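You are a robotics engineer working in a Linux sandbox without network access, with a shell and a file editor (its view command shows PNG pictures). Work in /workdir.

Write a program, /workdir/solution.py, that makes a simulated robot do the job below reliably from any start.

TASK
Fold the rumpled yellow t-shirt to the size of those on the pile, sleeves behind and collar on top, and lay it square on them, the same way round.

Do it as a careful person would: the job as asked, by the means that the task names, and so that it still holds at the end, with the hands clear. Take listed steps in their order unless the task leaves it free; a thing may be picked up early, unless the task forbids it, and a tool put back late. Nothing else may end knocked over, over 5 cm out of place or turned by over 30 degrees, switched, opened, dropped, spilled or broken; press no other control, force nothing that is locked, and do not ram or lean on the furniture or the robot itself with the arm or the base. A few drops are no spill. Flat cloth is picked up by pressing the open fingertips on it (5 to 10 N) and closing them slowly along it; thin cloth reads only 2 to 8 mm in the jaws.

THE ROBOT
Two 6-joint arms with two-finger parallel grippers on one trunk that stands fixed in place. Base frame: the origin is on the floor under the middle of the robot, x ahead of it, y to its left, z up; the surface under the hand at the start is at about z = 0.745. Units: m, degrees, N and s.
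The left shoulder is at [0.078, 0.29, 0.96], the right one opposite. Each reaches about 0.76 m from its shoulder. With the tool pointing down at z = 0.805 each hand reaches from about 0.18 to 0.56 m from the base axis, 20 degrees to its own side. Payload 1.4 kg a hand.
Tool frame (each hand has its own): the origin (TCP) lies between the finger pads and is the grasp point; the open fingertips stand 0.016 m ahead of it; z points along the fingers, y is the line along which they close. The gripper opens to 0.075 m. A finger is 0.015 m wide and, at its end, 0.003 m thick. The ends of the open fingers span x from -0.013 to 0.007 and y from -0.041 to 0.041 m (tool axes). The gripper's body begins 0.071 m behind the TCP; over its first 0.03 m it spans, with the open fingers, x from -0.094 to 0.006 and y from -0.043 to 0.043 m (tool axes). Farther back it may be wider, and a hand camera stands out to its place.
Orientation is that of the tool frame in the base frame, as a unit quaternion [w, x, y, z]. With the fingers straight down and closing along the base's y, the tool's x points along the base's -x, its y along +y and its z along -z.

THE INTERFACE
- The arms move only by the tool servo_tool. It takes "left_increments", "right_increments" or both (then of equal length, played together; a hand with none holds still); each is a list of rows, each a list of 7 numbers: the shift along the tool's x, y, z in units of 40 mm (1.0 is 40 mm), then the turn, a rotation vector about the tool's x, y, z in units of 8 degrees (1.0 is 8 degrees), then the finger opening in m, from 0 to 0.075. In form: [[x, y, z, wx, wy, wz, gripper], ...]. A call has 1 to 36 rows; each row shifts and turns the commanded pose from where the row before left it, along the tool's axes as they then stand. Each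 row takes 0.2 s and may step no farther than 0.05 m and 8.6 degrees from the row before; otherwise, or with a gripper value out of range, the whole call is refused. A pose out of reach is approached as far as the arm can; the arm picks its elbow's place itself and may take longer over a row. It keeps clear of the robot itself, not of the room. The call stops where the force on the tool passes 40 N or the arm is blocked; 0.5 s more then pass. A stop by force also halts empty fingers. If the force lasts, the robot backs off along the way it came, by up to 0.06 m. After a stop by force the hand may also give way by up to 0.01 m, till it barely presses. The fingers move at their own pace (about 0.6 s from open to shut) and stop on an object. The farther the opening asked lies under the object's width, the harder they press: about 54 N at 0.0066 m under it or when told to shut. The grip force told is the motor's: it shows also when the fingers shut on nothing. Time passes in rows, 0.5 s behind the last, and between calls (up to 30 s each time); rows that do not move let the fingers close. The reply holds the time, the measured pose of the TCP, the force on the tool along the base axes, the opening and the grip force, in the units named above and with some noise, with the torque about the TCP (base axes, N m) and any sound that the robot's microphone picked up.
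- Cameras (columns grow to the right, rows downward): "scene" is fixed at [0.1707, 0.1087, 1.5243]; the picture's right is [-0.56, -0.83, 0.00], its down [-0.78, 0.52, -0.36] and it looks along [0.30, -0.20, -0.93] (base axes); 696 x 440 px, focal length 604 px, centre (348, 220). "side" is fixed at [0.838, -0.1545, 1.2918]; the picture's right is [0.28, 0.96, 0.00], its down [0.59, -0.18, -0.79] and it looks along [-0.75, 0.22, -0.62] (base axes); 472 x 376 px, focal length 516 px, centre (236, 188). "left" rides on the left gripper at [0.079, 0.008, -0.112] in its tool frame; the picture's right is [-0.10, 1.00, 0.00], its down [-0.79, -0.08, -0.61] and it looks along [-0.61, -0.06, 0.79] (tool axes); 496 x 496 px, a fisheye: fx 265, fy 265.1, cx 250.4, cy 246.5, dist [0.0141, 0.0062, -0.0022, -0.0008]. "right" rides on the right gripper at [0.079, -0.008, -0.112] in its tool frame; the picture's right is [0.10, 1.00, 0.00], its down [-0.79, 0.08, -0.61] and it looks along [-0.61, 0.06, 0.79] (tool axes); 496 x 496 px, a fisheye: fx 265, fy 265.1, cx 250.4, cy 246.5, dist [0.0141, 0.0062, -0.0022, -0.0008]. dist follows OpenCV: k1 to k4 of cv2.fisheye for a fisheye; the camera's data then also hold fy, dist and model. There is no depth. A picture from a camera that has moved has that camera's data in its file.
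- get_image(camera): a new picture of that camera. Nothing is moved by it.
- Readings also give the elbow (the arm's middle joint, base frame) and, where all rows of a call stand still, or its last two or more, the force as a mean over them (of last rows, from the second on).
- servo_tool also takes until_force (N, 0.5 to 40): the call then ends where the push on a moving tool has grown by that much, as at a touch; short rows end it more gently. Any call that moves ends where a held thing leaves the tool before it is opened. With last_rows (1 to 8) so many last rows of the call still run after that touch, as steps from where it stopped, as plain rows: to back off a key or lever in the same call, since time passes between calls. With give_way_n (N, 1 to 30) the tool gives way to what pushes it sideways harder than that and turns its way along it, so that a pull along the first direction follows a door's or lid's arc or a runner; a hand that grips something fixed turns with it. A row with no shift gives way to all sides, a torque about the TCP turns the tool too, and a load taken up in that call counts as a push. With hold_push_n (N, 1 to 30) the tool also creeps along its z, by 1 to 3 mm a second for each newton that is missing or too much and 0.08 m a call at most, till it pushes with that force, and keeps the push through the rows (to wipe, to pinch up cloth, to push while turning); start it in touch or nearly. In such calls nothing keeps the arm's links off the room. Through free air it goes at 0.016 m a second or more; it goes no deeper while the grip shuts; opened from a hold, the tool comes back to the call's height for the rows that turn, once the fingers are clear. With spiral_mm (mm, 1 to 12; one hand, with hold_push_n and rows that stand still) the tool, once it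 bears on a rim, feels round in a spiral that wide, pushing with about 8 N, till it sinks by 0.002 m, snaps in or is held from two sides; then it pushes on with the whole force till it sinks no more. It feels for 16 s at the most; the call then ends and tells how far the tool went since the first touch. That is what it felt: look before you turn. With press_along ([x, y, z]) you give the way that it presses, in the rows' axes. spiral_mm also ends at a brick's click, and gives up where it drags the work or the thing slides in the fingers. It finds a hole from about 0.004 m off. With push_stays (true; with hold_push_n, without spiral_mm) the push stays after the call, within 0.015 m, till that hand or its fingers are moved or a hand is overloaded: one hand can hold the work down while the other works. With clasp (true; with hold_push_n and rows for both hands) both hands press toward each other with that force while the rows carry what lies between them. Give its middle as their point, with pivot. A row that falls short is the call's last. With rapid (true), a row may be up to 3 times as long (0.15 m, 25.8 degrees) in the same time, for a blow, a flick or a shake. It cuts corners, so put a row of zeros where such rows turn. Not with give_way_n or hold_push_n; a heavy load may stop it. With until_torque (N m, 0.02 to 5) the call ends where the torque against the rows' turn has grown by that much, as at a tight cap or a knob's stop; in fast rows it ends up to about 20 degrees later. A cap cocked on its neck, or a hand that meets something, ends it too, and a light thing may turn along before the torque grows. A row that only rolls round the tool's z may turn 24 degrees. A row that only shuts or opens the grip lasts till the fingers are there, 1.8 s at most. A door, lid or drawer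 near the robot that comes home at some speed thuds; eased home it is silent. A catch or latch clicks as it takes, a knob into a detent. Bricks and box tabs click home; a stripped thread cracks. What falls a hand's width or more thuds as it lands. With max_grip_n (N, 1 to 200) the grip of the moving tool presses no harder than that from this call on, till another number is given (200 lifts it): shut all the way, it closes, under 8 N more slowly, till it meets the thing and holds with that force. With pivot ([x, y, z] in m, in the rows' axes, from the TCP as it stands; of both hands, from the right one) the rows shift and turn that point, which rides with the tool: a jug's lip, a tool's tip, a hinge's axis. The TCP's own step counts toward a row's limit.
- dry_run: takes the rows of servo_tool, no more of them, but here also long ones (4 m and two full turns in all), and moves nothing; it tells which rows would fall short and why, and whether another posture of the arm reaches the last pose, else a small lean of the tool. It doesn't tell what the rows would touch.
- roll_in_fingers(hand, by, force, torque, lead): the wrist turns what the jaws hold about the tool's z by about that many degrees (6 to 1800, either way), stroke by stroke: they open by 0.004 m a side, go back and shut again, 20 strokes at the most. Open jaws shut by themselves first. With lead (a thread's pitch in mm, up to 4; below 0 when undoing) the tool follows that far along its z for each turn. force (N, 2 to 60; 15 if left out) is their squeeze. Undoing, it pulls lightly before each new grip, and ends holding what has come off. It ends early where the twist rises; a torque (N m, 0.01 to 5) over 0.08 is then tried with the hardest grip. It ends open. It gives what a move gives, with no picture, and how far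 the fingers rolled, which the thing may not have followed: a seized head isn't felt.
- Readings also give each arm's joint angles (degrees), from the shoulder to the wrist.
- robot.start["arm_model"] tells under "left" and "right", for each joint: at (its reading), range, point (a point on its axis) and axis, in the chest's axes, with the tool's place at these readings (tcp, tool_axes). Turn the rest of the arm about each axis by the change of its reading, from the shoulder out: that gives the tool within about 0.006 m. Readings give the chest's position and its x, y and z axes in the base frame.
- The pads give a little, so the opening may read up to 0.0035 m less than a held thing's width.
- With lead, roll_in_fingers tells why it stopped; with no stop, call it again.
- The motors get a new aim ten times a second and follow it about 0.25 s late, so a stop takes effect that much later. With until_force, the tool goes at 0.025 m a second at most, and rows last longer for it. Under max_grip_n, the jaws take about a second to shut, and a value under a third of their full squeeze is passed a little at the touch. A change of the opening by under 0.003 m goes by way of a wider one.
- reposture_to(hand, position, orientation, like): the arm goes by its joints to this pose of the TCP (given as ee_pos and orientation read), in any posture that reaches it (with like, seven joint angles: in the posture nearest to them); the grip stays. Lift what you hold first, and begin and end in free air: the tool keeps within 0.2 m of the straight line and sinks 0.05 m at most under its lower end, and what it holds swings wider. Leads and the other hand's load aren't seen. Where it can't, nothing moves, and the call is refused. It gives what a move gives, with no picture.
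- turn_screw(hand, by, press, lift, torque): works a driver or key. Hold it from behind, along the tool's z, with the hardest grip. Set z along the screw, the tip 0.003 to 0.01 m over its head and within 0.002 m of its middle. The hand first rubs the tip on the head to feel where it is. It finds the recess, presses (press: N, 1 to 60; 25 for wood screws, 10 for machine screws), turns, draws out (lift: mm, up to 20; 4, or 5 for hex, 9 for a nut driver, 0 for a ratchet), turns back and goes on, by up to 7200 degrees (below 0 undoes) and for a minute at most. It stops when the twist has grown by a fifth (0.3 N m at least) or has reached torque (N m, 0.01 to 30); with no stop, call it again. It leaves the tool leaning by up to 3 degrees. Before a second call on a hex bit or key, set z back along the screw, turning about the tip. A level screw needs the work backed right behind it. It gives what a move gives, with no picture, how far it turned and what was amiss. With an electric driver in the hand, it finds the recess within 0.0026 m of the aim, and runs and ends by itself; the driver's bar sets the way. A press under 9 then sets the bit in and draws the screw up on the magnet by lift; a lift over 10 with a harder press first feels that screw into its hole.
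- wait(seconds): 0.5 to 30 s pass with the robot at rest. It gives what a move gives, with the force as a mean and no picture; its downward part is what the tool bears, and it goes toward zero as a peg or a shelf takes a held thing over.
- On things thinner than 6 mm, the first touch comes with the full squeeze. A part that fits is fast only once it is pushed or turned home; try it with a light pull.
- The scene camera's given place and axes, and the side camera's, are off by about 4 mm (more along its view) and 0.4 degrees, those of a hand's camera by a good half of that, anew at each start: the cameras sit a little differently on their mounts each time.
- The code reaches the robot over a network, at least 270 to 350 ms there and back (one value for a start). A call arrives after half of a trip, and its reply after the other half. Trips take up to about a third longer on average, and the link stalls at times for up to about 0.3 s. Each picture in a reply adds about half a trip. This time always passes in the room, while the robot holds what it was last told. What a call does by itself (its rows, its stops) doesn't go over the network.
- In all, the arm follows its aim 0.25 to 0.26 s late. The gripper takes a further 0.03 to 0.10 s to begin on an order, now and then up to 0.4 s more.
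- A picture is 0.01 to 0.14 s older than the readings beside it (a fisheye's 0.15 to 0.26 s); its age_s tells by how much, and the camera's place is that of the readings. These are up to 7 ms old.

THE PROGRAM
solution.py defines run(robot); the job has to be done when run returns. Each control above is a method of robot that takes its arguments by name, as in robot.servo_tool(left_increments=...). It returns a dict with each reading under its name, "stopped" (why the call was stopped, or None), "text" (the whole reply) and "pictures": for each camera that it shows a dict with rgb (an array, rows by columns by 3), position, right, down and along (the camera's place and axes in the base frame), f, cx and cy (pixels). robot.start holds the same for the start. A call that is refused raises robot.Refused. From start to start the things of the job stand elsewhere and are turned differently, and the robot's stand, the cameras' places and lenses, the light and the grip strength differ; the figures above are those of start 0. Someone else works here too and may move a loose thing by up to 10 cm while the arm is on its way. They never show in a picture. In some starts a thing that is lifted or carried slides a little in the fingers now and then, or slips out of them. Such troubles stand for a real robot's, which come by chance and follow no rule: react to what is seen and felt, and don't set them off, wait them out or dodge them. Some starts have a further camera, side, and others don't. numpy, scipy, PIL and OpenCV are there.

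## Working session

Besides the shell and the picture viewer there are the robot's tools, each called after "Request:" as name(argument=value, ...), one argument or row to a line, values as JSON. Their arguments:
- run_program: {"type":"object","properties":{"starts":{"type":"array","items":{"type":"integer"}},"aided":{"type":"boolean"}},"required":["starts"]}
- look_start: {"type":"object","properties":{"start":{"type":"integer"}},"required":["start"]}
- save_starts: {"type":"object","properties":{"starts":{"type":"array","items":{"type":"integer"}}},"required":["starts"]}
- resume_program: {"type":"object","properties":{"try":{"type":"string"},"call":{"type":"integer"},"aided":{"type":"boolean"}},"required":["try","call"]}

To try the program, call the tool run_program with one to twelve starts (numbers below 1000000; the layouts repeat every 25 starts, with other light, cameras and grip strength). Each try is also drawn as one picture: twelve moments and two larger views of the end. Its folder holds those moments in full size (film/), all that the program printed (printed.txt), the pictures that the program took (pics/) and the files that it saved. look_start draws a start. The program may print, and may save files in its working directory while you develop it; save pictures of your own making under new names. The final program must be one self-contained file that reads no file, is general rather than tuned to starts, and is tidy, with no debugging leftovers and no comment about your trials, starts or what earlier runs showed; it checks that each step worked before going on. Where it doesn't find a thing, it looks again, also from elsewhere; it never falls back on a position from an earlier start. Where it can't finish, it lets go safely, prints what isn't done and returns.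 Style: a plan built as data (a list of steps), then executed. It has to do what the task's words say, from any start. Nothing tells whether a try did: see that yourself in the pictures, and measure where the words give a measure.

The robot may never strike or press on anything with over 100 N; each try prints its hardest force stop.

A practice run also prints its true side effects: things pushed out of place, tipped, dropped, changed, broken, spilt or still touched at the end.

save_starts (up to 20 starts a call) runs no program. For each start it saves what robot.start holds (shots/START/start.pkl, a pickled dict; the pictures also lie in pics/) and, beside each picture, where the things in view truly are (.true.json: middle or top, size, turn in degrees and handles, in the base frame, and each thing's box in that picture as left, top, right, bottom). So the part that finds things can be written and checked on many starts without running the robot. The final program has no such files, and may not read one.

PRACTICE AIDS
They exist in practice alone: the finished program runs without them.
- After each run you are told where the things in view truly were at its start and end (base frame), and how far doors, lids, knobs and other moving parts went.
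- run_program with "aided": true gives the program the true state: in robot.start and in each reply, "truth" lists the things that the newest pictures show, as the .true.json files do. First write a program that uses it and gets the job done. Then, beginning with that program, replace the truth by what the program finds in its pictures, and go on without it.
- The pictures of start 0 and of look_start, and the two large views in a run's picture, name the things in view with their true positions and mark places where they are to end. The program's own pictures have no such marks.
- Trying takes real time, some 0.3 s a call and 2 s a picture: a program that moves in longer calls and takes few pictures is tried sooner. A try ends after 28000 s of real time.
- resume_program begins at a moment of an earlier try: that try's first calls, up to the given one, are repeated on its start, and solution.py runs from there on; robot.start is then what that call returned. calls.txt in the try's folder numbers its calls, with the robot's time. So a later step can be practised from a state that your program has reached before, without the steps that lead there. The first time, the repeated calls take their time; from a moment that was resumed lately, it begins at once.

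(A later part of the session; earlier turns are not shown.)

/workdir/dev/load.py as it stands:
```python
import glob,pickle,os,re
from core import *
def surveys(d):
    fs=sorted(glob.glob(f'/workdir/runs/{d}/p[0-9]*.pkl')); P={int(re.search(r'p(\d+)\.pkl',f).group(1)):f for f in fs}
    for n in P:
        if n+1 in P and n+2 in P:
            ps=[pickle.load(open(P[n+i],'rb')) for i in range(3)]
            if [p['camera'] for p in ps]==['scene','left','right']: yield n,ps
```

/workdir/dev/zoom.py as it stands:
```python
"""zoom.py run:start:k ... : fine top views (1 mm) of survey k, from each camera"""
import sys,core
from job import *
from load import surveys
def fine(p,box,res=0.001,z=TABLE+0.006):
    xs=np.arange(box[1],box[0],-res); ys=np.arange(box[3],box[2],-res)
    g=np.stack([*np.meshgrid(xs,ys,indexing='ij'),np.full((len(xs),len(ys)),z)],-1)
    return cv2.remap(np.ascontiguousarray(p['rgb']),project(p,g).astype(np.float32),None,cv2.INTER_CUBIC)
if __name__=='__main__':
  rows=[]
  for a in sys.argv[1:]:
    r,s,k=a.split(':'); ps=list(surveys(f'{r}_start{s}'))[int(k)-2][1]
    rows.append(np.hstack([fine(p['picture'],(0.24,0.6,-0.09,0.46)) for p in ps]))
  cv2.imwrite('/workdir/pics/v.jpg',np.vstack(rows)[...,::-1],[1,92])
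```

```bash
cd /workdir; grep -A22 "MOVE? string {'left': \[0.294, 0.376" runs/022_start60/log.txt | cut -c1-200; for s in 58 53 60 59; do grep -A9 "MOVE? diagonal" runs/022_start$s/log.txt | grep -E "MOVE|^#.* n=" | cut -c1-200; done; sed -n '/refit 0.908/,$p' runs/022_start54/log.txt | cut -c1-250
```

```text
MOVE? string {'left': [0.294, 0.376]}
#62 [812s cpu18.2 t=144.2] n=2 | l [0.365, 0.372, 1.104] e[-5, 2, 4] F[-2, 0, -1] w56.2
   axes left [0.296 0.367] wanted [-77. 103.] got -76 0
#63 dry 12 ok
#64 [824s cpu18.4 t=148.2] n=12 | l [0.289, 0.356, 0.761] e[-3, -1, 8] F[0, 0, -1] w24.8
   TXT ['stopped in row 10 (left hand): the held thing left the tool; the commanded pose is now the measured one']
REPINCH ['left']
#65 [835s cpu18.4 t=150.3] n=6 | l [0.287, 0.356, 0.877] e[-2, -1, -4] F[-1, 0, -2] w45.0
#66 reposture left [ 0.  0. -0.]
#67 [838s cpu18.4 t=153.1] n=2 | l [0.287, 0.356, 0.877] e[0, 0, 0] F[1, 1, 1] w56.2
   axes left [0.296 0.367] wanted [-77. 103.] got -76 0
#68 dry 10 ok
#69 [845s cpu18.6 t=155.9] n=10 | l [0.299, 0.359, 0.762] e[7, 2, 8] F[0, -1, 1] w50.0
   TXT ['stopped in row 6 (left hand): the force on the tool passed its limit at 40 N (the readings are from after the stop); the commanded pose is now the measured one']
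REPINCH ['left']
#70 [855s cpu18.6 t=158.0] n=6 | l [0.294, 0.359, 0.878] e[-4, -1, -4] F[1, 0, -3] w45.4
#71 reposture left [0. 0. 0.]
#72 [859s cpu18.6 t=160.4] n=2 | l [0.294, 0.359, 0.878] e[0, 0, 0] F[-1, 0, 0] w56.2
   axes left [0.296 0.367] wanted [-77. 103.] got -76 0
#73 dry 10 ok
#74 [867s cpu18.7 t=163.2] n=10 | l [0.296, 0.359, 0.762] e[4, 2, 8] F[-1, 0, 1] w50.0
   TXT ['stopped in row 6 (left hand): the force on the tool passed its limit at 40 N (the readings are from after the stop); the commanded pose is now the measured one']
REPINCH ['left']
MOVE? diagonal {'left': [0.33, 0.432], 'right': [0.496, 0.034]}
#77 [1189s cpu23.4 t=190.9] n=2 | l [0.369, 0.373, 1.096] e[-1, 3, -4] F[1, 0, 0] w55.9 | r [0.369, -0.163, 1.102] e[-1, -3, 2] F[0, -2, 0] w55.9
#79 [1278s cpu23.7 t=206.4] n=18 | l [0.334, 0.413, 0.761] e[12, 2, 9] F[0, 1, 6] w4.3 | r [0.494, 0.044, 0.763] e[8, 8, 19] F[1, 0, 5] w4.5
#80 [1324s cpu24.0 t=212.3] n=24 | l [0.673, 0.333, 1.142] e[-2, -16, 3] F[-2, -2, 1] w4.0 | r [0.667, -0.093, 1.139] e[-8, 22, 0] F[0, 2, 1] w4.0
#81 [1359s cpu24.2 t=217.2] n=20 | l [0.267, 0.378, 0.844] e[-1, -2, -4] F[1, -1, -2] w34.7 | r [0.269, -0.103, 0.844] e[0, -3, -4] F[2, -1, -3] w35.2
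MOVE? diagonal {'left': [0.316, 0.446], 'right': [0.448, 0.012]}
#86 [1292s cpu25.0 t=220.3] n=2 | l [0.369, 0.373, 1.098] e[-1, 3, -2] F[-1, 0, -2] w56.1 | r [0.37, -0.162, 1.099] e[0, -2, -1] F[-1, -1, -1] w56.1
#88 [1359s cpu25.3 t=231.4] n=18 | l [0.305, 0.427, 0.764] e[-1, 2, 11] F[2, 2, 11] w4.3 | r [0.437, 0.027, 0.763] e[4, 5, 16] F[-2, -2, 5] w4.0
#89 [1405s cpu25.6 t=237.5] n=25 | l [0.674, 0.334, 1.135] e[-1, -15, -5] F[-9, -1, -4] w4.3 | r [0.671, -0.093, 1.14] e[-4, 21, 1] F[-5, 2, 0] w4.0
#90 [1443s cpu25.8 t=242.5] n=20 | l [0.265, 0.379, 0.842] e[-4, -1, -6] F[0, -1, -3] w35.0 | r [0.268, -0.102, 0.842] e[0, -3, -6] F[0, -1, -2] w34.7
MOVE? diagonal {'left': [0.29, 0.448], 'right': [0.486, 0.01]}
#113 [1728s cpu31.5 t=304.6] n=2 | l [0.37, 0.374, 1.096] e[0, 4, -4] F[2, 0, -1] w56.1 | r [0.372, -0.163, 1.099] e[2, -3, -1] F[-2, -2, -2] w56.1
#115 [1743s cpu31.8 t=309.3] n=16 | l [0.285, 0.432, 0.76] e[0, 4, 7] F[-2, -2, 12] w4.0 | r [0.471, 0.016, 0.763] e[7, -3, 19] F[1, 2, 6] w2.0
#116 [1789s cpu32.1 t=315.2] n=23 | l [0.672, 0.349, 1.138] e[-3, 0, -2] F[1, 0, -1] w4.0 | r [0.673, -0.107, 1.142] e[-2, 7, 3] F[1, 2, 2] w2.0
#117 [1822s cpu32.2 t=320.2] n=20 | l [0.265, 0.38, 0.844] e[-3, 0, -3] F[1, -1, -2] w35.6 | r [0.27, -0.102, 0.842] e[1, -2, -5] F[3, 2, -2] w34.7
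MOVE? diagonal {'left': [0.314, 0.432], 'right': [0.412, -0.018]}
#53 [640s cpu15.8 t=117.5] n=2 | l [0.368, 0.371, 1.098] e[-2, 1, -2] F[0, 1, 0] w56.2 | r [0.369, -0.162, 1.103] e[-1, -2, 3] F[-1, 0, -1] w56.2
#55 [705s cpu16.1 t=127.2] n=13 | l [0.31, 0.413, 0.763] e[1, 2, 11] F[-2, -2, 12] w4.7 | r [0.412, -0.001, 0.768] e[4, 6, 20] F[1, 1, 6] w4.3
#56 [759s cpu16.3 t=132.1] n=19 | l [0.672, 0.339, 1.136] e[-3, -10, -3] F[-3, -2, -1] w4.3 | r [0.671, -0.104, 1.14] e[-4, 10, 1] F[-9, -3, -4] w4.0
#57 [796s cpu16.5 t=137.2] n=20 | l [0.265, 0.376, 0.844] e[-3, -4, -4] F[0, 0, -2] w34.9 | r [0.266, -0.103, 0.842] e[-2, -3, -6] F[1, -1, -3] w34.6
MOVE? diagonal {'left': [0.328, 0.422], 'right': [0.462, -0.016]}
#109 [1358s cpu27.2 t=257.1] n=2 | l [0.367, 0.37, 1.097] e[-3, 0, -3] F[0, 0, 0] w56.2 | r [0.368, -0.157, 1.105] e[-2, 3, 5] F[0, 0, 0] w56.2
#111 [1444s cpu27.6 t=272.4] n=17 | l [0.33, 0.406, 0.763] e[8, 4, 10] F[-1, 0, 8] w5.4 | r [0.453, 0.005, 0.769] e[9, 12, 22] F[-2, -3, 4] w5.0
#112 [1490s cpu27.9 t=278.4] n=24 | l [0.674, 0.337, 1.142] e[-1, -12, 2] F[1, -2, 2] w5.0 | r [0.668, -0.098, 1.153] e[-7, 16, 14] F[2, 3, 3] w5.0
#113 [1527s cpu28.0 t=283.4] n=20 | l [0.266, 0.376, 0.843] e[-3, -4, -5] F[1, 0, -2] w34.9 | r [0.266, -0.096, 0.846] e[-2, 4, -2] F[1, 0, -1] w34.9
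MOVE? diagonal {'left': [0.318, 0.434], 'right': [0.47, -0.02]}
#50 [683s cpu15.5 t=116.9] n=2 | l [0.37, 0.375, 1.097] e[0, 5, -3] F[0, 1, 0] w56.0 | r [0.367, -0.165, 1.101] e[-3, -5, 1] F[0, 0, 0] w56.0
#52 [711s cpu15.8 t=123.8] n=18 | l [0.321, 0.413, 0.762] e[13, 0, 10] F[-1, -2, 8] w4.1 | r [0.452, -0.01, 0.762] e[3, 3, 15] F[-2, -3, 4] w3.5
#53 [786s cpu16.1 t=129.7] n=24 | l [0.674, 0.34, 1.139] e[-1, -9, 0] F[-6, -1, -2] w3.8 | r [0.668, -0.099, 1.139] e[-7, 15, 0] F[-2, 2, 0] w3.5
#54 [833s cpu16.3 t=134.7] n=20 | l [0.265, 0.378, 0.845] e[-4, -2, -3] F[-1, -1, -2] w34.8 | r [0.266, -0.102, 0.844] e[-2, -2, -4] F[1, -2, -2] w35.4
MOVE? diagonal {'left': [0.322, 0.442], 'right': [0.484, 0.004]}
#77 [1190s cpu22.4 t=199.2] n=2 | l [0.37, 0.375, 1.1] e[0, 5, 0] F[0, 1, -1] w56.0 | r [0.368, -0.162, 1.1] e[-2, -2, 0] F[1, 0, 0] w56.0
#79 [1238s cpu22.7 t=209.7] n=17 | l [0.31, 0.428, 0.762] e[0, 5, 9] F[1, 2, 9] w3.8 | r [0.477, 0.014, 0.763] e[4, 5, 18] F[0, -1, 4] w4.3
#80 [1282s cpu23.0 t=215.4] n=23 | l [0.673, 0.348, 1.143] e[-2, 0, 3] F[2, -1, 2] w3.8 | r [0.669, -0.107, 1.141] e[-6, 7, 2] F[0, 1, 2] w4.1
#81 [1320s cpu23.2 t=220.4] n=20 | l [0.265, 0.38, 0.844] e[-3, 0, -3] F[-3, 0, -2] w34.8 | r [0.265, -0.102, 0.843] e[-4, -2, -5] F[1, -2, -2] w35.1
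MOVE? diagonal {'left': [0.306, 0.43], 'right': [0.484, 0.002]}
#104 [1578s cpu28.9 t=278.8] n=2 | l [0.367, 0.376, 1.098] e[-3, 6, -2] F[0, -1, -2] w56.0 | r [0.367, -0.163, 1.101] e[-3, -3, 1] F[0, -1, -1] w56.0
#106 [1635s cpu29.3 t=288.8] n=13 | l [0.308, 0.417, 0.763] e[5, 8, 10] F[-3, -1, 12] w4.1 | r [0.475, 0.01, 0.763] e[4, 6, 18] F[-1, 0, 5] w4.3
#107 [1671s cpu29.5 t=293.6] n=19 | l [0.669, 0.35, 1.138] e[-5, 2, -1] F[-5, 1, -2] w3.8 | r [0.669, -0.11, 1.138] e[-6, 4, -1] F[-5, 0, -1] w4.1
#108 [1704s cpu29.7 t=298.8] n=20 | l [0.264, 0.381, 0.845] e[-5, 1, -3] F[-3, 0, -2] w34.5 | r [0.267, -0.103, 0.843] e[-2, -3, -5] F[1, -1, -2] w35.1
   refit 0.908 Frame(top=array([0.25570676, 0.14618622]), head=np.float64(171.91545355216613))
STEP fold the hem up to the collar 236.2
#101 [1256s cpu30.8 t=240.8] n=2 | l [0.368, 0.371, 1.099] e[-2, 1, -1] F[0, 0, 0] w66.0 | r [0.369, -0.163, 1.098] e[-1, -3, -2] F[1, 0, -1] w66.0
   axes left [0.674 0.171] wanted [-53.] got -48 45
TROUBLE the place to pinch is out of reach
#102 [1258s cpu30.9 t=242.3] n=1 | l [0.368, 0.371, 1.099] e[-2, 1, -1] F[0, 0, -2] w0.0 | r [0.37, -0.163, 1.097] e[0, -3, -3] F[-3, -1, -3] w0.0
```

```bash
cd /workdir/dev; python3 - <<'EOF'
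from zoom import *
rows=[]
S=list(surveys('022_start54'))
for k in (8,9,10):
    ps=S[k-2][1]; rows.append(np.vstack([fine(p['picture'],(0.2,0.72,-0.13,0.41)) for p in ps[:2]]))
cv2.imwrite('/workdir/pics/v.jpg',np.hstack(rows)[...,::-1],[1,92])
EOF
sed -n '/flat 0.939/,/refit 0.908/p' ../runs/022_start54/log.txt | grep -E "n=|axes|truth" | cut -c1-200
```

```text
#77 [1017s cpu26.3 t=185.5] n=2 | l [0.37, 0.371, 1.1] e[0, 1, 0] F[-2, -1, -2] w45.9
   axes left [0.664 0.222] wanted [-9.] got -11 34.0
#79 [1036s cpu26.5 t=190.1] n=14 | l [0.659, 0.221, 0.766] e[16, 0, 23] F[2, 0, 3] w2.8
   axes left [0.651 0.103] wanted [-9.] got -10 38.0
#80 [1070s cpu26.6 t=195.1] n=20 | l [0.369, 0.368, 1.097] e[-1, -2, -3] F[0, -1, -3] w0.0
#81 [1073s cpu26.6 t=196.8] n=2 | r [0.371, -0.162, 1.099] e[1, -2, -1] F[1, 1, 0] w45.9
   axes right [ 0.619 -0.061] wanted [-9.] got -9 38.0
#83 [1087s cpu26.8 t=200.9] n=14 | r [0.614, -0.053, 0.769] e[15, 7, 26] F[-5, -5, 4] w3.4
#84 [1117s cpu27.0 t=205.8] n=19 | r [0.371, -0.155, 1.1] e[1, 5, 0] F[-6, -2, -7] w0.0
#85 [1119s cpu27.0 t=207.3] n=3 | l [0.368, 0.369, 1.098] e[-2, -1, -2] F[0, -1, -2] w0.0 | r [0.369, -0.156, 1.096] e[-1, 4, -4] F[-5, -2, -5] w0.0
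   truth [[0.681, 0.145, 0.755], [0.654, 0.055, 0.769], [0.331, -0.104, 0.753], [0.402, 0.283, 0.746]] neck [0.261, 0.146, 0.747] open 0.81 top 0.777
#89 [1131s cpu28.6 t=211.9] n=2 | l [0.368, 0.368, 1.098] e[-2, -2, -2] F[0, -1, -2] w45.9
   axes left [0.413 0.298] wanted [-8.] got -8 0.0
#91 [1152s cpu28.7 t=216.5] n=14 | l [0.411, 0.296, 0.766] e[7, 2, 15] F[2, 1, 8] w4.3
   axes left [0.385 0.136] wanted [-8.] got -7 0.0
#92 [1187s cpu28.9 t=221.9] n=22 | l [0.368, 0.371, 1.097] e[-2, 1, -3] F[0, -1, -2] w0.0
#93 [1189s cpu28.9 t=223.5] n=2 | r [0.37, -0.157, 1.097] e[0, 3, -3] F[-4, -1, -4] w45.9
   axes right [ 0.359 -0.087] wanted [-8.] got -9 0.0
#95 [1205s cpu29.0 t=228.3] n=15 | r [0.359, -0.081, 0.766] e[6, 7, 15] F[-1, -2, 7] w3.4
   axes right [0.391 0.176] wanted [-8.] got -5 44.0
#96 [1243s cpu29.3 t=234.7] n=26 | r [0.37, -0.163, 1.097] e[0, -3, -3] F[-4, -2, -5] w0.0
#97 [1246s cpu29.3 t=236.2] n=3 | l [0.368, 0.371, 1.099] e[-2, 1, -1] F[-1, 0, -2] w0.0 | r [0.369, -0.163, 1.097] e[-1, -3, -3] F[-2, 0, -2] w0.0
   truth [[0.682, 0.162, 0.756], [0.653, 0.061, 0.756], [0.374, 0.174, 0.77], [0.382, 0.166, 0.763]] neck [0.26, 0.143, 0.747] open 0.55 top 0.777
```

View /workdir/pics/v.jpg

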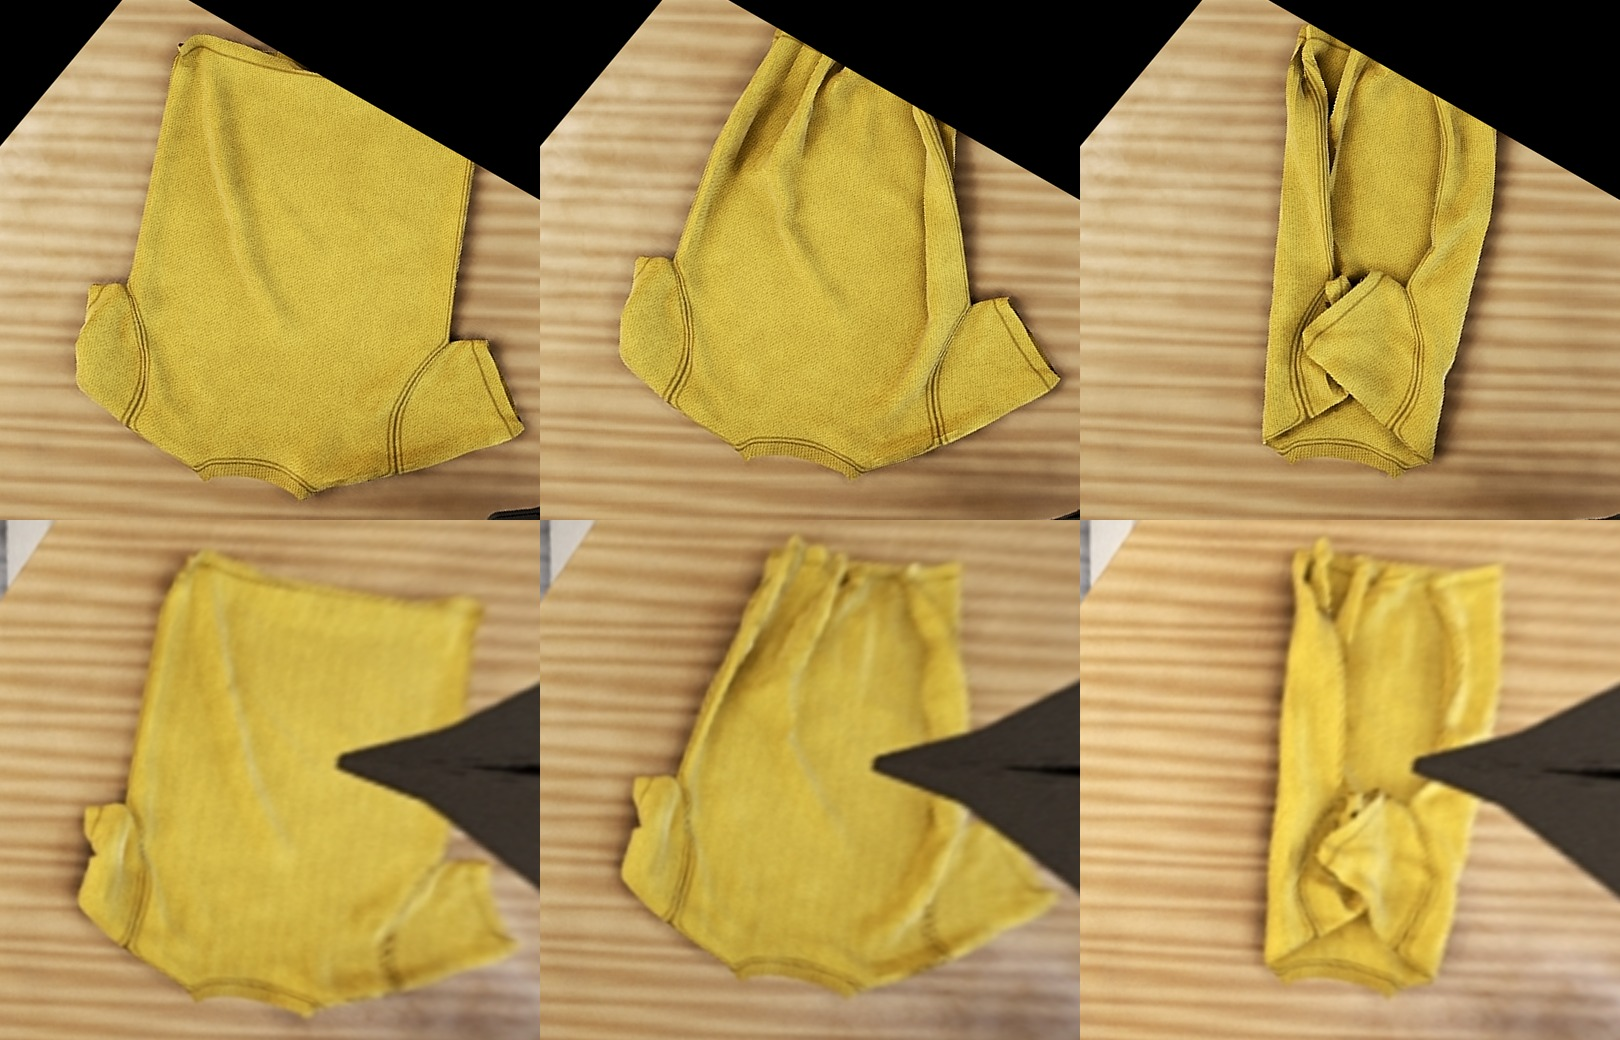

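```bash
cd /workdir; ls; wc -l dev/*.py; cat solution.py; cat dev/core.py
```

```text
dev
pics
runs
shots
solution.py
start0
   239 dev/act.py
   468 dev/core.py
   424 dev/core_v1.py
    75 dev/dbg.py
    55 dev/exp014.py
    59 dev/exp017.py
    36 dev/fake.py
    19 dev/ft.py
    18 dev/grips.py
   583 dev/job.py
    41 dev/kin.py
    48 dev/lib0.py
    70 dev/lib1.py
     8 dev/load.py
    20 dev/mont.py
    34 dev/probe20.py
    73 dev/reg.py
    15 dev/sheet.py
   265 dev/shirt.py
   146 dev/shirt_v1.py
    22 dev/surv.py
    16 dev/t1.py
    16 dev/t10.py
    18 dev/t11.py
    14 dev/t12.py
    13 dev/t2.py
    57 dev/t3.py
    17 dev/t4.py
    14 dev/t5.py
    22 dev/t6.py
    10 dev/t7.py
    11 dev/t8.py
     8 dev/t9.py
    17 dev/vis.py
    14 dev/zoom.py
  2965 total
import sys,os
sys.path.insert(0,'/workdir/dev')
import job,dbg
def run(robot):
    dbg.ST.update(once=True,variant='A' if dbg.start_number()%2 else 'E')
    job.TIME_LIMIT=310
    job.run(robot)
from dataclasses import dataclass, replace
from itertools import combinations

import cv2
import numpy as np
from scipy import ndimage
from scipy.optimize import least_squares, minimize
from scipy.spatial.transform import Rotation
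from dbg import log, save, keep, ST  #dbg

HANDS = ("left", "right")
TABLE = 0.745               # height of the table top
TIP = 0.016                 # the fingertips stand this far ahead of the TCP
TOUCH = TABLE + TIP         # height of the TCP when the fingertips touch the table
UP = np.array([0.0, 0.0, 1.0])


# ---------------------------------------------------------------- geometry

def unit(v):
    return np.asarray(v, float) / (np.linalg.norm(v) + 1e-12)


def across(v):
    """The plane vector v, turned a quarter to the left."""
    return np.array([-v[1], v[0]])


def heading(v):
    return float(np.degrees(np.arctan2(v[1], v[0])))


def direction(degrees):
    return np.array([np.cos(np.radians(degrees)), np.sin(np.radians(degrees))])


def wrap(degrees, period=360.0):
    return (degrees + period / 2) % period - period / 2


def at(xy, z):
    return np.array([xy[0], xy[1], z], float)


def turn(rotvec):
    return cv2.Rodrigues(np.asarray(rotvec, float))[0]


def turn_between(a, b):
    """The rotation vector, in base axes, that takes orientation a to b."""
    return Rotation.from_matrix(b @ a.T).as_rotvec()


def slope_of(function, steps):
    """The function's Jacobian, by differences over such steps."""
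    return lambda x: np.array([(function(x + e) - function(x - e)) / (2 * e.sum()) for e in np.diag(steps)]).T


def tool(head=0.0, pitch=0.0, roll=0.0):
    """Fingers down, rolled about themselves, then pitched toward the heading."""
    angles = Rotation.from_euler("ZYZ", [head, -pitch, roll], degrees=True)
    return angles.as_matrix() @ np.diag([-1.0, 1.0, -1.0])


# ---------------------------------------------------------------- arms

class Arm:
    """One arm's kinematics, and how far its true pose lies from its readings."""

    JOINTS = [0, 1, 3, 4, 5, 6]
    MARGIN = np.radians([3, 3, 21, 2.5, 3, 4])
    # Spread of the unknown errors: joints, base tilt and shift, camera mount turn and shift.
    SPREAD = np.r_[[0.04] * 6, [0.006] * 2, [0.005] * 3, [0.004] * 3, [0.002] * 3]

    def __init__(self, name, start):
        model, chest = start["arm_model"][name], np.array([0.0, 0.0, 0.96])
        self.name = name
        self.zero = np.radians(model["at"])[self.JOINTS]
        limits = np.radians(model["range"])[self.JOINTS]
        self.low, self.high = limits[:, 0] + self.MARGIN, limits[:, 1] - self.MARGIN
        self.points = np.array(model["point"])[self.JOINTS] + chest
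        self.axes = np.array([unit(a) for a in np.array(model["axis"])[self.JOINTS]])
        self.tcp = np.array(model["tcp"]) + chest
        self.frame = Rotation.from_matrix(np.array(model["tool_axes"]).T).as_matrix()
        self.base = self.points[0, :2]
        self.errors, self.doubt = np.zeros(len(self.SPREAD)), np.diag(self.SPREAD ** 2)
        self.read(start)
        self.take_reading_as_command()
        self.grip = 0.075 if self.width > 0.02 else 0.0

    def read(self, reply):
        w, x, y, z = reply[f"{self.name}_orientation"]
        self.reading = (np.array(reply[f"{self.name}_ee_pos"]), Rotation.from_quat([x, y, z, w]).as_matrix())
        self.angles = np.radians(reply[f"{self.name}_joint angles"])[self.JOINTS]
        self.width = reply[f"{self.name}_gripper_width"]
        self.force = np.array(reply[f"{self.name}_contact_force"])

    def take_reading_as_command(self):
        self.command, self.goal = self.reading, self.angles.copy()

    def chain(self, q):
        """Position and axes of the tool, and points and axes of the joints, by the plain model."""
        rot, shift, points, axes = np.eye(3), np.zeros(3), [], []
        for point, axis, angle in zip(self.points, self.axes, q - self.zero):
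            points.append(rot @ point + shift)
            axes.append(rot @ axis)
            rot = rot @ turn(axis * angle)
            shift = points[-1] - rot @ point
        return rot @ self.tcp + shift, rot @ self.frame, np.array(points), np.array(axes)

    def true_chain(self, q):
        p, r, points, axes = self.chain(q + self.errors[:6])
        tilt = turn([*self.errors[6:8], 0.0])
        shift = self.points[0] - tilt @ self.points[0] + self.errors[8:11]
        return tilt @ p + shift, tilt @ r, points @ tilt.T + shift, axes @ tilt.T

    def pose(self):
        return self.true_chain(self.angles)[:2]

    def aim(self):
        return self.true_chain(self.goal)[:2]

    def bearing(self, p):
        return heading(np.asarray(p)[:2] - self.base)

    def reach(self, p):
        return float(np.linalg.norm(np.asarray(p)[:2] - self.base))

    def solve(self, p, r, q=None, rounds=25):
        """Joint readings that bring the tool to p, turned as nearly like r as the joints allow."""
        q = np.clip(self.goal if q is None else q, self.low, self.high)
        for _ in range(rounds):
            here, frame, points, axes = self.true_chain(q)
            weigh = np.diag([0.03, 0.012, 0.02]) @ frame.T
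            miss = np.r_[p - here, weigh @ turn_between(frame, r)]
            jac = np.vstack([np.cross(axes, here - points).T, weigh @ axes.T])
            free = np.ones(6, bool)
            for _ in range(3):
                j = jac * free
                step = np.linalg.solve(j.T @ j + 2e-5 * np.eye(6), j.T @ miss)
                stuck = (q <= self.low) & (step < 0) | (q >= self.high) & (step > 0)
                if not stuck.any():
                    break
                free &= ~stuck
            q = np.clip(q + step * min(1.0, 0.3 / (np.abs(step).max() + 1e-9)), self.low, self.high)
            if np.abs(step).max() < 5e-4:
                break
        return q

    def posture(self, p, r):
        """As solve, but starting from the posture that points the arm at p."""
        bearing = self.bearing(p)
        along = r[:, 2] @ at(direction(bearing), 0.0)
        level = tool(bearing, np.degrees(np.arctan2(along, -r[2, 2])))
        roll = np.arctan2(r[:, 0] @ level[:, 1], r[:, 0] @ level[:, 0])
        q = self.solve(p, level, np.array([np.radians(bearing) * self.axes[0][2], 0.6, 1.7, 0.7, 1.57, 0.0]), 12)
        q[5] += roll * np.sign(self.axes[5] @ self.frame[:, 2])
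        return self.solve(p, r, q, 30)

    def true_camera(self, picture):
        """The hand camera's picture with its true place and axes."""
        (p0, r0), (p, r) = self.reading, self.pose()
        rot = r @ turn(self.errors[11:14]) @ r0.T
        place = p + r @ (r0.T @ (picture["position"] - p0) + self.errors[14:17])
        return dict(picture, position=place, **{k: rot @ picture[k] for k in ("right", "down", "along")})

    def learn(self, place, correction, doubt):
        """Take in that the camera, thought to be at place, was found turned and shifted."""
        _, r, points, axes = self.true_chain(self.angles)
        eye = np.eye(3)

        def about(axis, point):
            return np.r_[axis, np.cross(axis, place - point)]

        def along(axis):
            return np.r_[0.0, 0.0, 0.0, axis]

        effect = np.array([about(a, p) for a, p in zip(axes, points)] + [about(a, points[0]) for a in eye[:2]]
                          + [along(a) for a in eye] + [about(a, place) for a in r.T] + [along(a) for a in r.T]).T
        expected = effect @ self.doubt @ effect.T + doubt
        surprise = correction @ np.linalg.solve(expected, correction)
        log('learn', self.name, np.degrees(correction[:3]).round(1), (correction[3:] * 1000).round(), round(surprise, 1))  #dbg
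        if surprise > 45:
            return False
        gain = self.doubt @ effect.T @ np.linalg.inv(expected)
        self.errors = self.errors + gain @ correction
        self.doubt = self.doubt - gain @ effect @ self.doubt
        return True


class Trouble(Exception):
    """A step went wrong; the hands may still hold something."""


@dataclass
class To:
    """Where one hand is to be at the end of a leg; what is None stays as it is."""
    p: object = None
    r: object = None
    grip: object = None


@dataclass
class Leg:
    """One straight piece of a movement of one hand or both."""
    hands: dict
    step: float = 0.04      # metres a row at most
    rows: int = 1           # rows at least


class Body:
    """Both arms: turns legs into rows, plays them and takes pictures."""

    def __init__(self, robot):
        self.robot = robot
        self.arms = {h: Arm(h, robot.start) for h in HANDS}
        self.time = robot.start["time_s"]
        self.adrift = set()

    def _postures(self, legs, hands):
        """For every row: each hand's joint angles and grip."""
        now = {h: (self.arms[h].goal, self.arms[h].grip) for h in hands}
        for leg in legs:
            tracks, count = {}, leg.rows
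            for h in hands:
                arm, (q, grip), to = self.arms[h], now[h], leg.hands.get(h, To())
                p, r = arm.true_chain(q)[:2]
                last = q
                if to.p is not None or to.r is not None:
                    last = arm.posture(p if to.p is None else np.asarray(to.p, float), r if to.r is None else to.r)
                end, frame = arm.true_chain(last)[:2]
                angle = max(np.linalg.norm(turn_between(r, frame)), abs(last - q)[4:].max())
                tracks[h] = (p, end, q, last, grip, grip if to.grip is None else to.grip)
                count = max(count, int(np.ceil(np.linalg.norm(end - p) / leg.step)),
                            int(np.ceil(np.degrees(angle) / max(8.0, 200 * leg.step))))
            for share in np.arange(1, count + 1) / count:
                for h, (p, end, q, last, grip, last_grip) in tracks.items():
                    between = q + share * (last - q)
                    frame = self.arms[h].true_chain(between)[1]
                    now[h] = (self.arms[h].solve(p + share * (end - p), frame, between), grip + share * (last_grip - grip))
                yield dict(now)

    def _rows(self, legs):
        """For every row and hand: the seven numbers, the pose then commanded, and the joint angles."""
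        hands = [h for h in HANDS if any(h in leg.hands for leg in legs)]
        pose = {h: self.arms[h].command for h in hands}
        rows = []
        for posture in self._postures(legs, hands):
            ends = {h: self.arms[h].chain(posture[h][0])[:2] for h in hands}
            swing = {h: turn_between(pose[h][1], ends[h][1]) for h in hands}
            parts = int(max(max(np.linalg.norm(ends[h][0] - pose[h][0]) / 0.148,
                                np.degrees(np.linalg.norm(swing[h])) / 25.5) for h in hands)) + 1
            shift = {h: (ends[h][0] - pose[h][0]) / parts for h in hands}
            for _ in range(parts):
                rows.append({})
                for h in hands:
                    p, r = pose[h]
                    numbers = [*(r.T @ shift[h] / 0.04), *(np.degrees(r.T @ swing[h]) / parts / 8),
                               min(max(posture[h][1], 0.0), 0.075)]
                    pose[h] = (p + shift[h], turn(swing[h] / parts) @ r)
                    rows[-1][h] = ([float(v) for v in numbers], pose[h], posture[h][0])
        return rows

    @staticmethod
    def _increments(rows):
        return {f"{h}_increments": [row[h][0] for row in rows] for h in rows[0]}

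    def falling_short(self, *legs):
        """The hands that would not get through these legs, for the trunk or the other arm."""
        rows = self._rows(legs)
        text = self.robot.dry_run(**self._increments(rows[:36]))["text"]
        ST['calls'] += 1; log(f"#{ST['calls']} dry", len(rows), text[:400].replace('\n', ' / ') if 'fall short' in text else 'ok')  #dbg
        return [h for h in HANDS if f"{h} hand would fall short" in text]

    def move(self, *legs):
        """Play the legs in as few calls as may be."""
        rows = self._rows(legs)
        for first in range(0, len(rows), 36):
            batch = rows[first:first + 36]
            increments = self._increments(batch)
            steps = np.vstack(list(increments.values()))
            rapid = np.linalg.norm(steps[:, :3], axis=1).max() > 1.24 or np.linalg.norm(steps[:, 3:6], axis=1).max() > 1.07
            reply = self.robot.servo_tool(**increments, rapid=bool(rapid))
            self._read(reply)
            for h, (numbers, command, goal) in batch[-1].items():
                self.arms[h].command, self.arms[h].goal, self.arms[h].grip = command, goal, numbers[6]
            keep(self, reply, batch)  #dbg
            if reply["stopped"] or "out of reach" in reply["text"]:
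                for h in batch[-1]:
                    self.arms[h].take_reading_as_command()
                    self.adrift.add(h)
                raise Trouble(reply["stopped"] or "a pose was out of reach")

    def _read(self, reply):
        self.time = reply["time_s"]
        for arm in self.arms.values():
            arm.read(reply)

    def settle(self):
        """After a call that was cut short the commanded pose is unknown: set it anew, in free air."""
        for h in sorted(self.adrift):
            arm = self.arms[h]
            arm.take_reading_as_command()
            x, y, z, w = Rotation.from_matrix(arm.command[1]).as_quat().tolist()
            try:
                self._read(self.robot.reposture_to(hand=h, position=arm.command[0].tolist(), orientation=[w, x, y, z]))
                ST['calls'] += 1; log(f"#{ST['calls']} reposture", h, ((arm.reading[0] - arm.command[0]) * 1000).round())  #dbg
            except self.robot.Refused as refusal:
                print(f"The {h} hand's pose was not set anew: {refusal}")
        self.adrift.clear()

    def picture(self, camera):
        reply = self.robot.get_image(camera=camera)
        picture = reply["pictures"][camera]
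        picture = self.arms[camera].true_camera(picture) if camera in self.arms else picture
        keep(self, reply, picture=picture, camera=camera)  #dbg
        return picture


# ---------------------------------------------------------------- the table seen from above

CELL = 0.002                        # metres a cell of the map
CORNER = np.array([0.86, 0.62])     # x and y of the map's first cell; rows run to -x, columns to -y
SHAPE = (380, 570)


def to_cell(xy):
    """Column and row on the map."""
    return ((CORNER - np.asarray(xy)[..., :2]) / CELL)[..., ::-1]


def to_table(cell):
    return CORNER - np.asarray(cell, float)[..., ::-1] * CELL


def cells_of(mask):
    """Table places of a mask's cells."""
    return CORNER - np.argwhere(mask) * CELL


def sample(image, cells):
    cells = np.asarray(cells, np.float32)
    flat = cells.reshape(-1, cells.shape[-2], 2)
    return cv2.remap(image, flat, None, cv2.INTER_LINEAR).reshape(cells.shape[:-1])


def disc(radius):
    size = 2 * int(round(radius / CELL)) + 1
    return cv2.getStructuringElement(cv2.MORPH_ELLIPSE, (size, size))


def morph(mask, operation, radius):
    return cv2.morphologyEx(mask.astype(np.uint8), operation, disc(radius)) > 0


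def largest(mask):
    labels, count = ndimage.label(mask)
    return labels == 1 + np.argmax(np.bincount(labels.ravel())[1:]) if count else mask


def project(picture, points):
    """Pixel places of points in the base frame."""
    axes = np.array([picture["right"], picture["down"], picture["along"]])
    x, y, z = np.moveaxis((points - picture["position"]) @ axes.T, -1, 0)
    if picture.get("model") == "fisheye":
        off = np.hypot(x, y) + 1e-9
        angle = np.arctan2(off, z)
        bent = angle * np.polyval([*picture["dist"][::-1], 1.0], angle ** 2)
        scale = np.where(angle < 1.05, bent / off, 1e4)
    else:
        scale = 1 / np.maximum(z, 1e-4)
    return np.stack([picture["cx"] + picture["f"] * x * scale,
                     picture["cy"] + picture.get("fy", picture["f"]) * y * scale], -1)


class View:
    """A picture laid onto the plane at height z, with its cells sorted by colour."""

    def __init__(self, picture, z=TABLE):
        self.picture, self.z = picture, z
        grid = to_table(np.stack(np.meshgrid(np.arange(SHAPE[1]), np.arange(SHAPE[0])), -1))
        grid = np.dstack([grid, np.full(SHAPE, z)])
        pixels = project(picture, grid).astype(np.float32)
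        self.rgb = cv2.remap(np.ascontiguousarray(picture["rgb"]), pixels, None, cv2.INTER_LINEAR)
        inside = ((pixels > 1) & (pixels < np.array(picture["rgb"].shape[1::-1]) - 2)).all(-1)
        rays = np.linalg.norm(grid - picture["position"], axis=-1)
        self.blur = rays ** 2 / (picture["position"][2] - z) / picture["f"]     # metres a pixel, at worst
        red, green, blue = np.moveaxis(cv2.GaussianBlur(self.rgb.astype(np.float32), (0, 0), 0.8) + 8, -1, 0)
        warm, golden = np.log(red / green), np.log(green / blue)
        tint = golden - 1.5 * warm
        woody = inside & (red > 70) & (warm > 0.05) & (warm < 0.55) & (golden > 0.2) & (abs(tint) < 0.32)
        woody = woody if woody.any() else np.ones(SHAPE, bool)
        tint -= np.median(tint[woody])
        self.light = np.log(red + green + blue)
        self.yellow = inside & (tint > 0.24) & (golden > 0.35) & (red > 36)
        self.wood = (inside & (abs(tint) < 0.17) & (golden > 0.6 * np.median(golden[woody]))
                     & (red > 0.4 * np.median(red[woody])))
        self.red = inside & (warm > 0.62) & (tint < -0.6) & (red > 45)
        self.blue = inside & (warm < -0.05) & (golden < -0.15)
        self.brown = inside & ~self.yellow & (warm > 0.05) & (golden > 0.12) & (red < 0.62 * np.median(red[woody]))
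        self.inside = inside

    def grain(self):
        """The wood's grain at even contrast, and where it is seen."""
        seen = morph(morph(self.wood, cv2.MORPH_CLOSE, CELL), cv2.MORPH_ERODE, 0.006).astype(np.float32)

        def smooth(image, sigma):
            return cv2.GaussianBlur(image * seen, (0, 0), sigma) / (cv2.GaussianBlur(seen, (0, 0), sigma) + 1e-3)

        detail = smooth(self.light, 1.0) - smooth(self.light, 5.0)
        return detail / np.sqrt(smooth(detail ** 2, 10.0) + 1e-4) * seen, seen > 0


def match_grain(view, reference, span):
    """The turn and shift of a camera that lay its view of the grain on the reference's, and their doubt."""
    (grain, seen), (wanted, known) = view.grain(), reference
    usable = np.argwhere(seen & known & (view.blur < 0.005))
    if len(usable) < 3000:
        return None
    rows, columns = usable[np.random.default_rng(0).choice(len(usable), 4000)].T
    place, values = view.picture["position"], grain[rows, columns]
    rays = np.c_[to_table(np.c_[columns, rows]), np.full(len(rows), TABLE)] - place
    pivot = place + 0.13 * view.picture["along"]

    def found(rot, shift, count=None):
        origin = (pivot + (place - pivot) @ np.swapaxes(rot, -1, -2) + shift)[..., None, :]
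        turned = rays[:count] @ np.swapaxes(rot, -1, -2)
        return sample(wanted, to_cell(origin + turned * (TABLE - origin[..., 2:]) / turned[..., 2:]))

    def misfit(x):
        return np.r_[found(turn(x[:3]), x[3:]) - values, x[3:] / 0.006]

    ticks = np.radians(np.arange(-span, span + 0.01, 0.7))
    turns = np.stack(np.meshgrid(ticks, ticks, ticks), -1).reshape(-1, 3)
    scores = np.concatenate([found(Rotation.from_rotvec(part).as_matrix(), 0.0, 500) @ values[:500]
                             for part in np.array_split(turns, len(turns) // 1000 + 1)])
    guesses = []
    for guess in turns[np.argsort(-scores)[:300]]:
        if len(guesses) < 8 and all(np.linalg.norm(guess - other) > np.radians(1.5) for other in guesses):
            guesses.append(guess)
    fits = [least_squares(misfit, np.r_[guess, 0, 0, 0], slope_of(misfit, [2e-3] * 3 + [1e-3] * 3),
                          x_scale=[1, 1, 1, 0.4, 0.4, 0.4], max_nfev=20) for guess in guesses]
    best = min(fits, key=lambda fit: fit.cost)
    agreement = np.corrcoef(found(turn(best.x[:3]), best.x[3:]), values)[0, 1]
    log('   grain', round(agreement, 2), len(usable), np.degrees(best.x[:3]).round(1), (best.x[3:] * 1000).round())  #dbg
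    if not agreement > 0.72:
        return None
    to_camera = np.eye(6)
    to_camera[3:, :3] = np.cross(np.eye(3), place - pivot).T
    doubt = np.linalg.inv(best.jac.T @ best.jac) * 4 + np.diag(np.r_[[0.0022] * 3, [0.0013] * 3] ** 2)
    return to_camera @ best.x, to_camera @ doubt @ to_camera.T


def moved(picture, correction):
    """The picture, with its camera turned and shifted."""
    axes = {k: turn(correction[:3]) @ picture[k] for k in ("right", "down", "along")}
    return dict(picture, position=picture["position"] + correction[3:], **axes)


def shirt_mask(views):
    """Cells that some view shows yellow and hardly any shows as bare table."""
    votes, against = np.zeros(SHAPE), np.zeros(SHAPE)
    for view in views:
        weight = 1 / np.maximum(view.blur, 0.0015) ** 2
        votes += weight * view.yellow
        against += weight * (view.wood | view.red | view.blue)
    mask = morph(votes > 2.0 * against, cv2.MORPH_OPEN, 0.004)
    return ndimage.binary_fill_holes(largest(morph(mask, cv2.MORPH_CLOSE, 0.004)))
```

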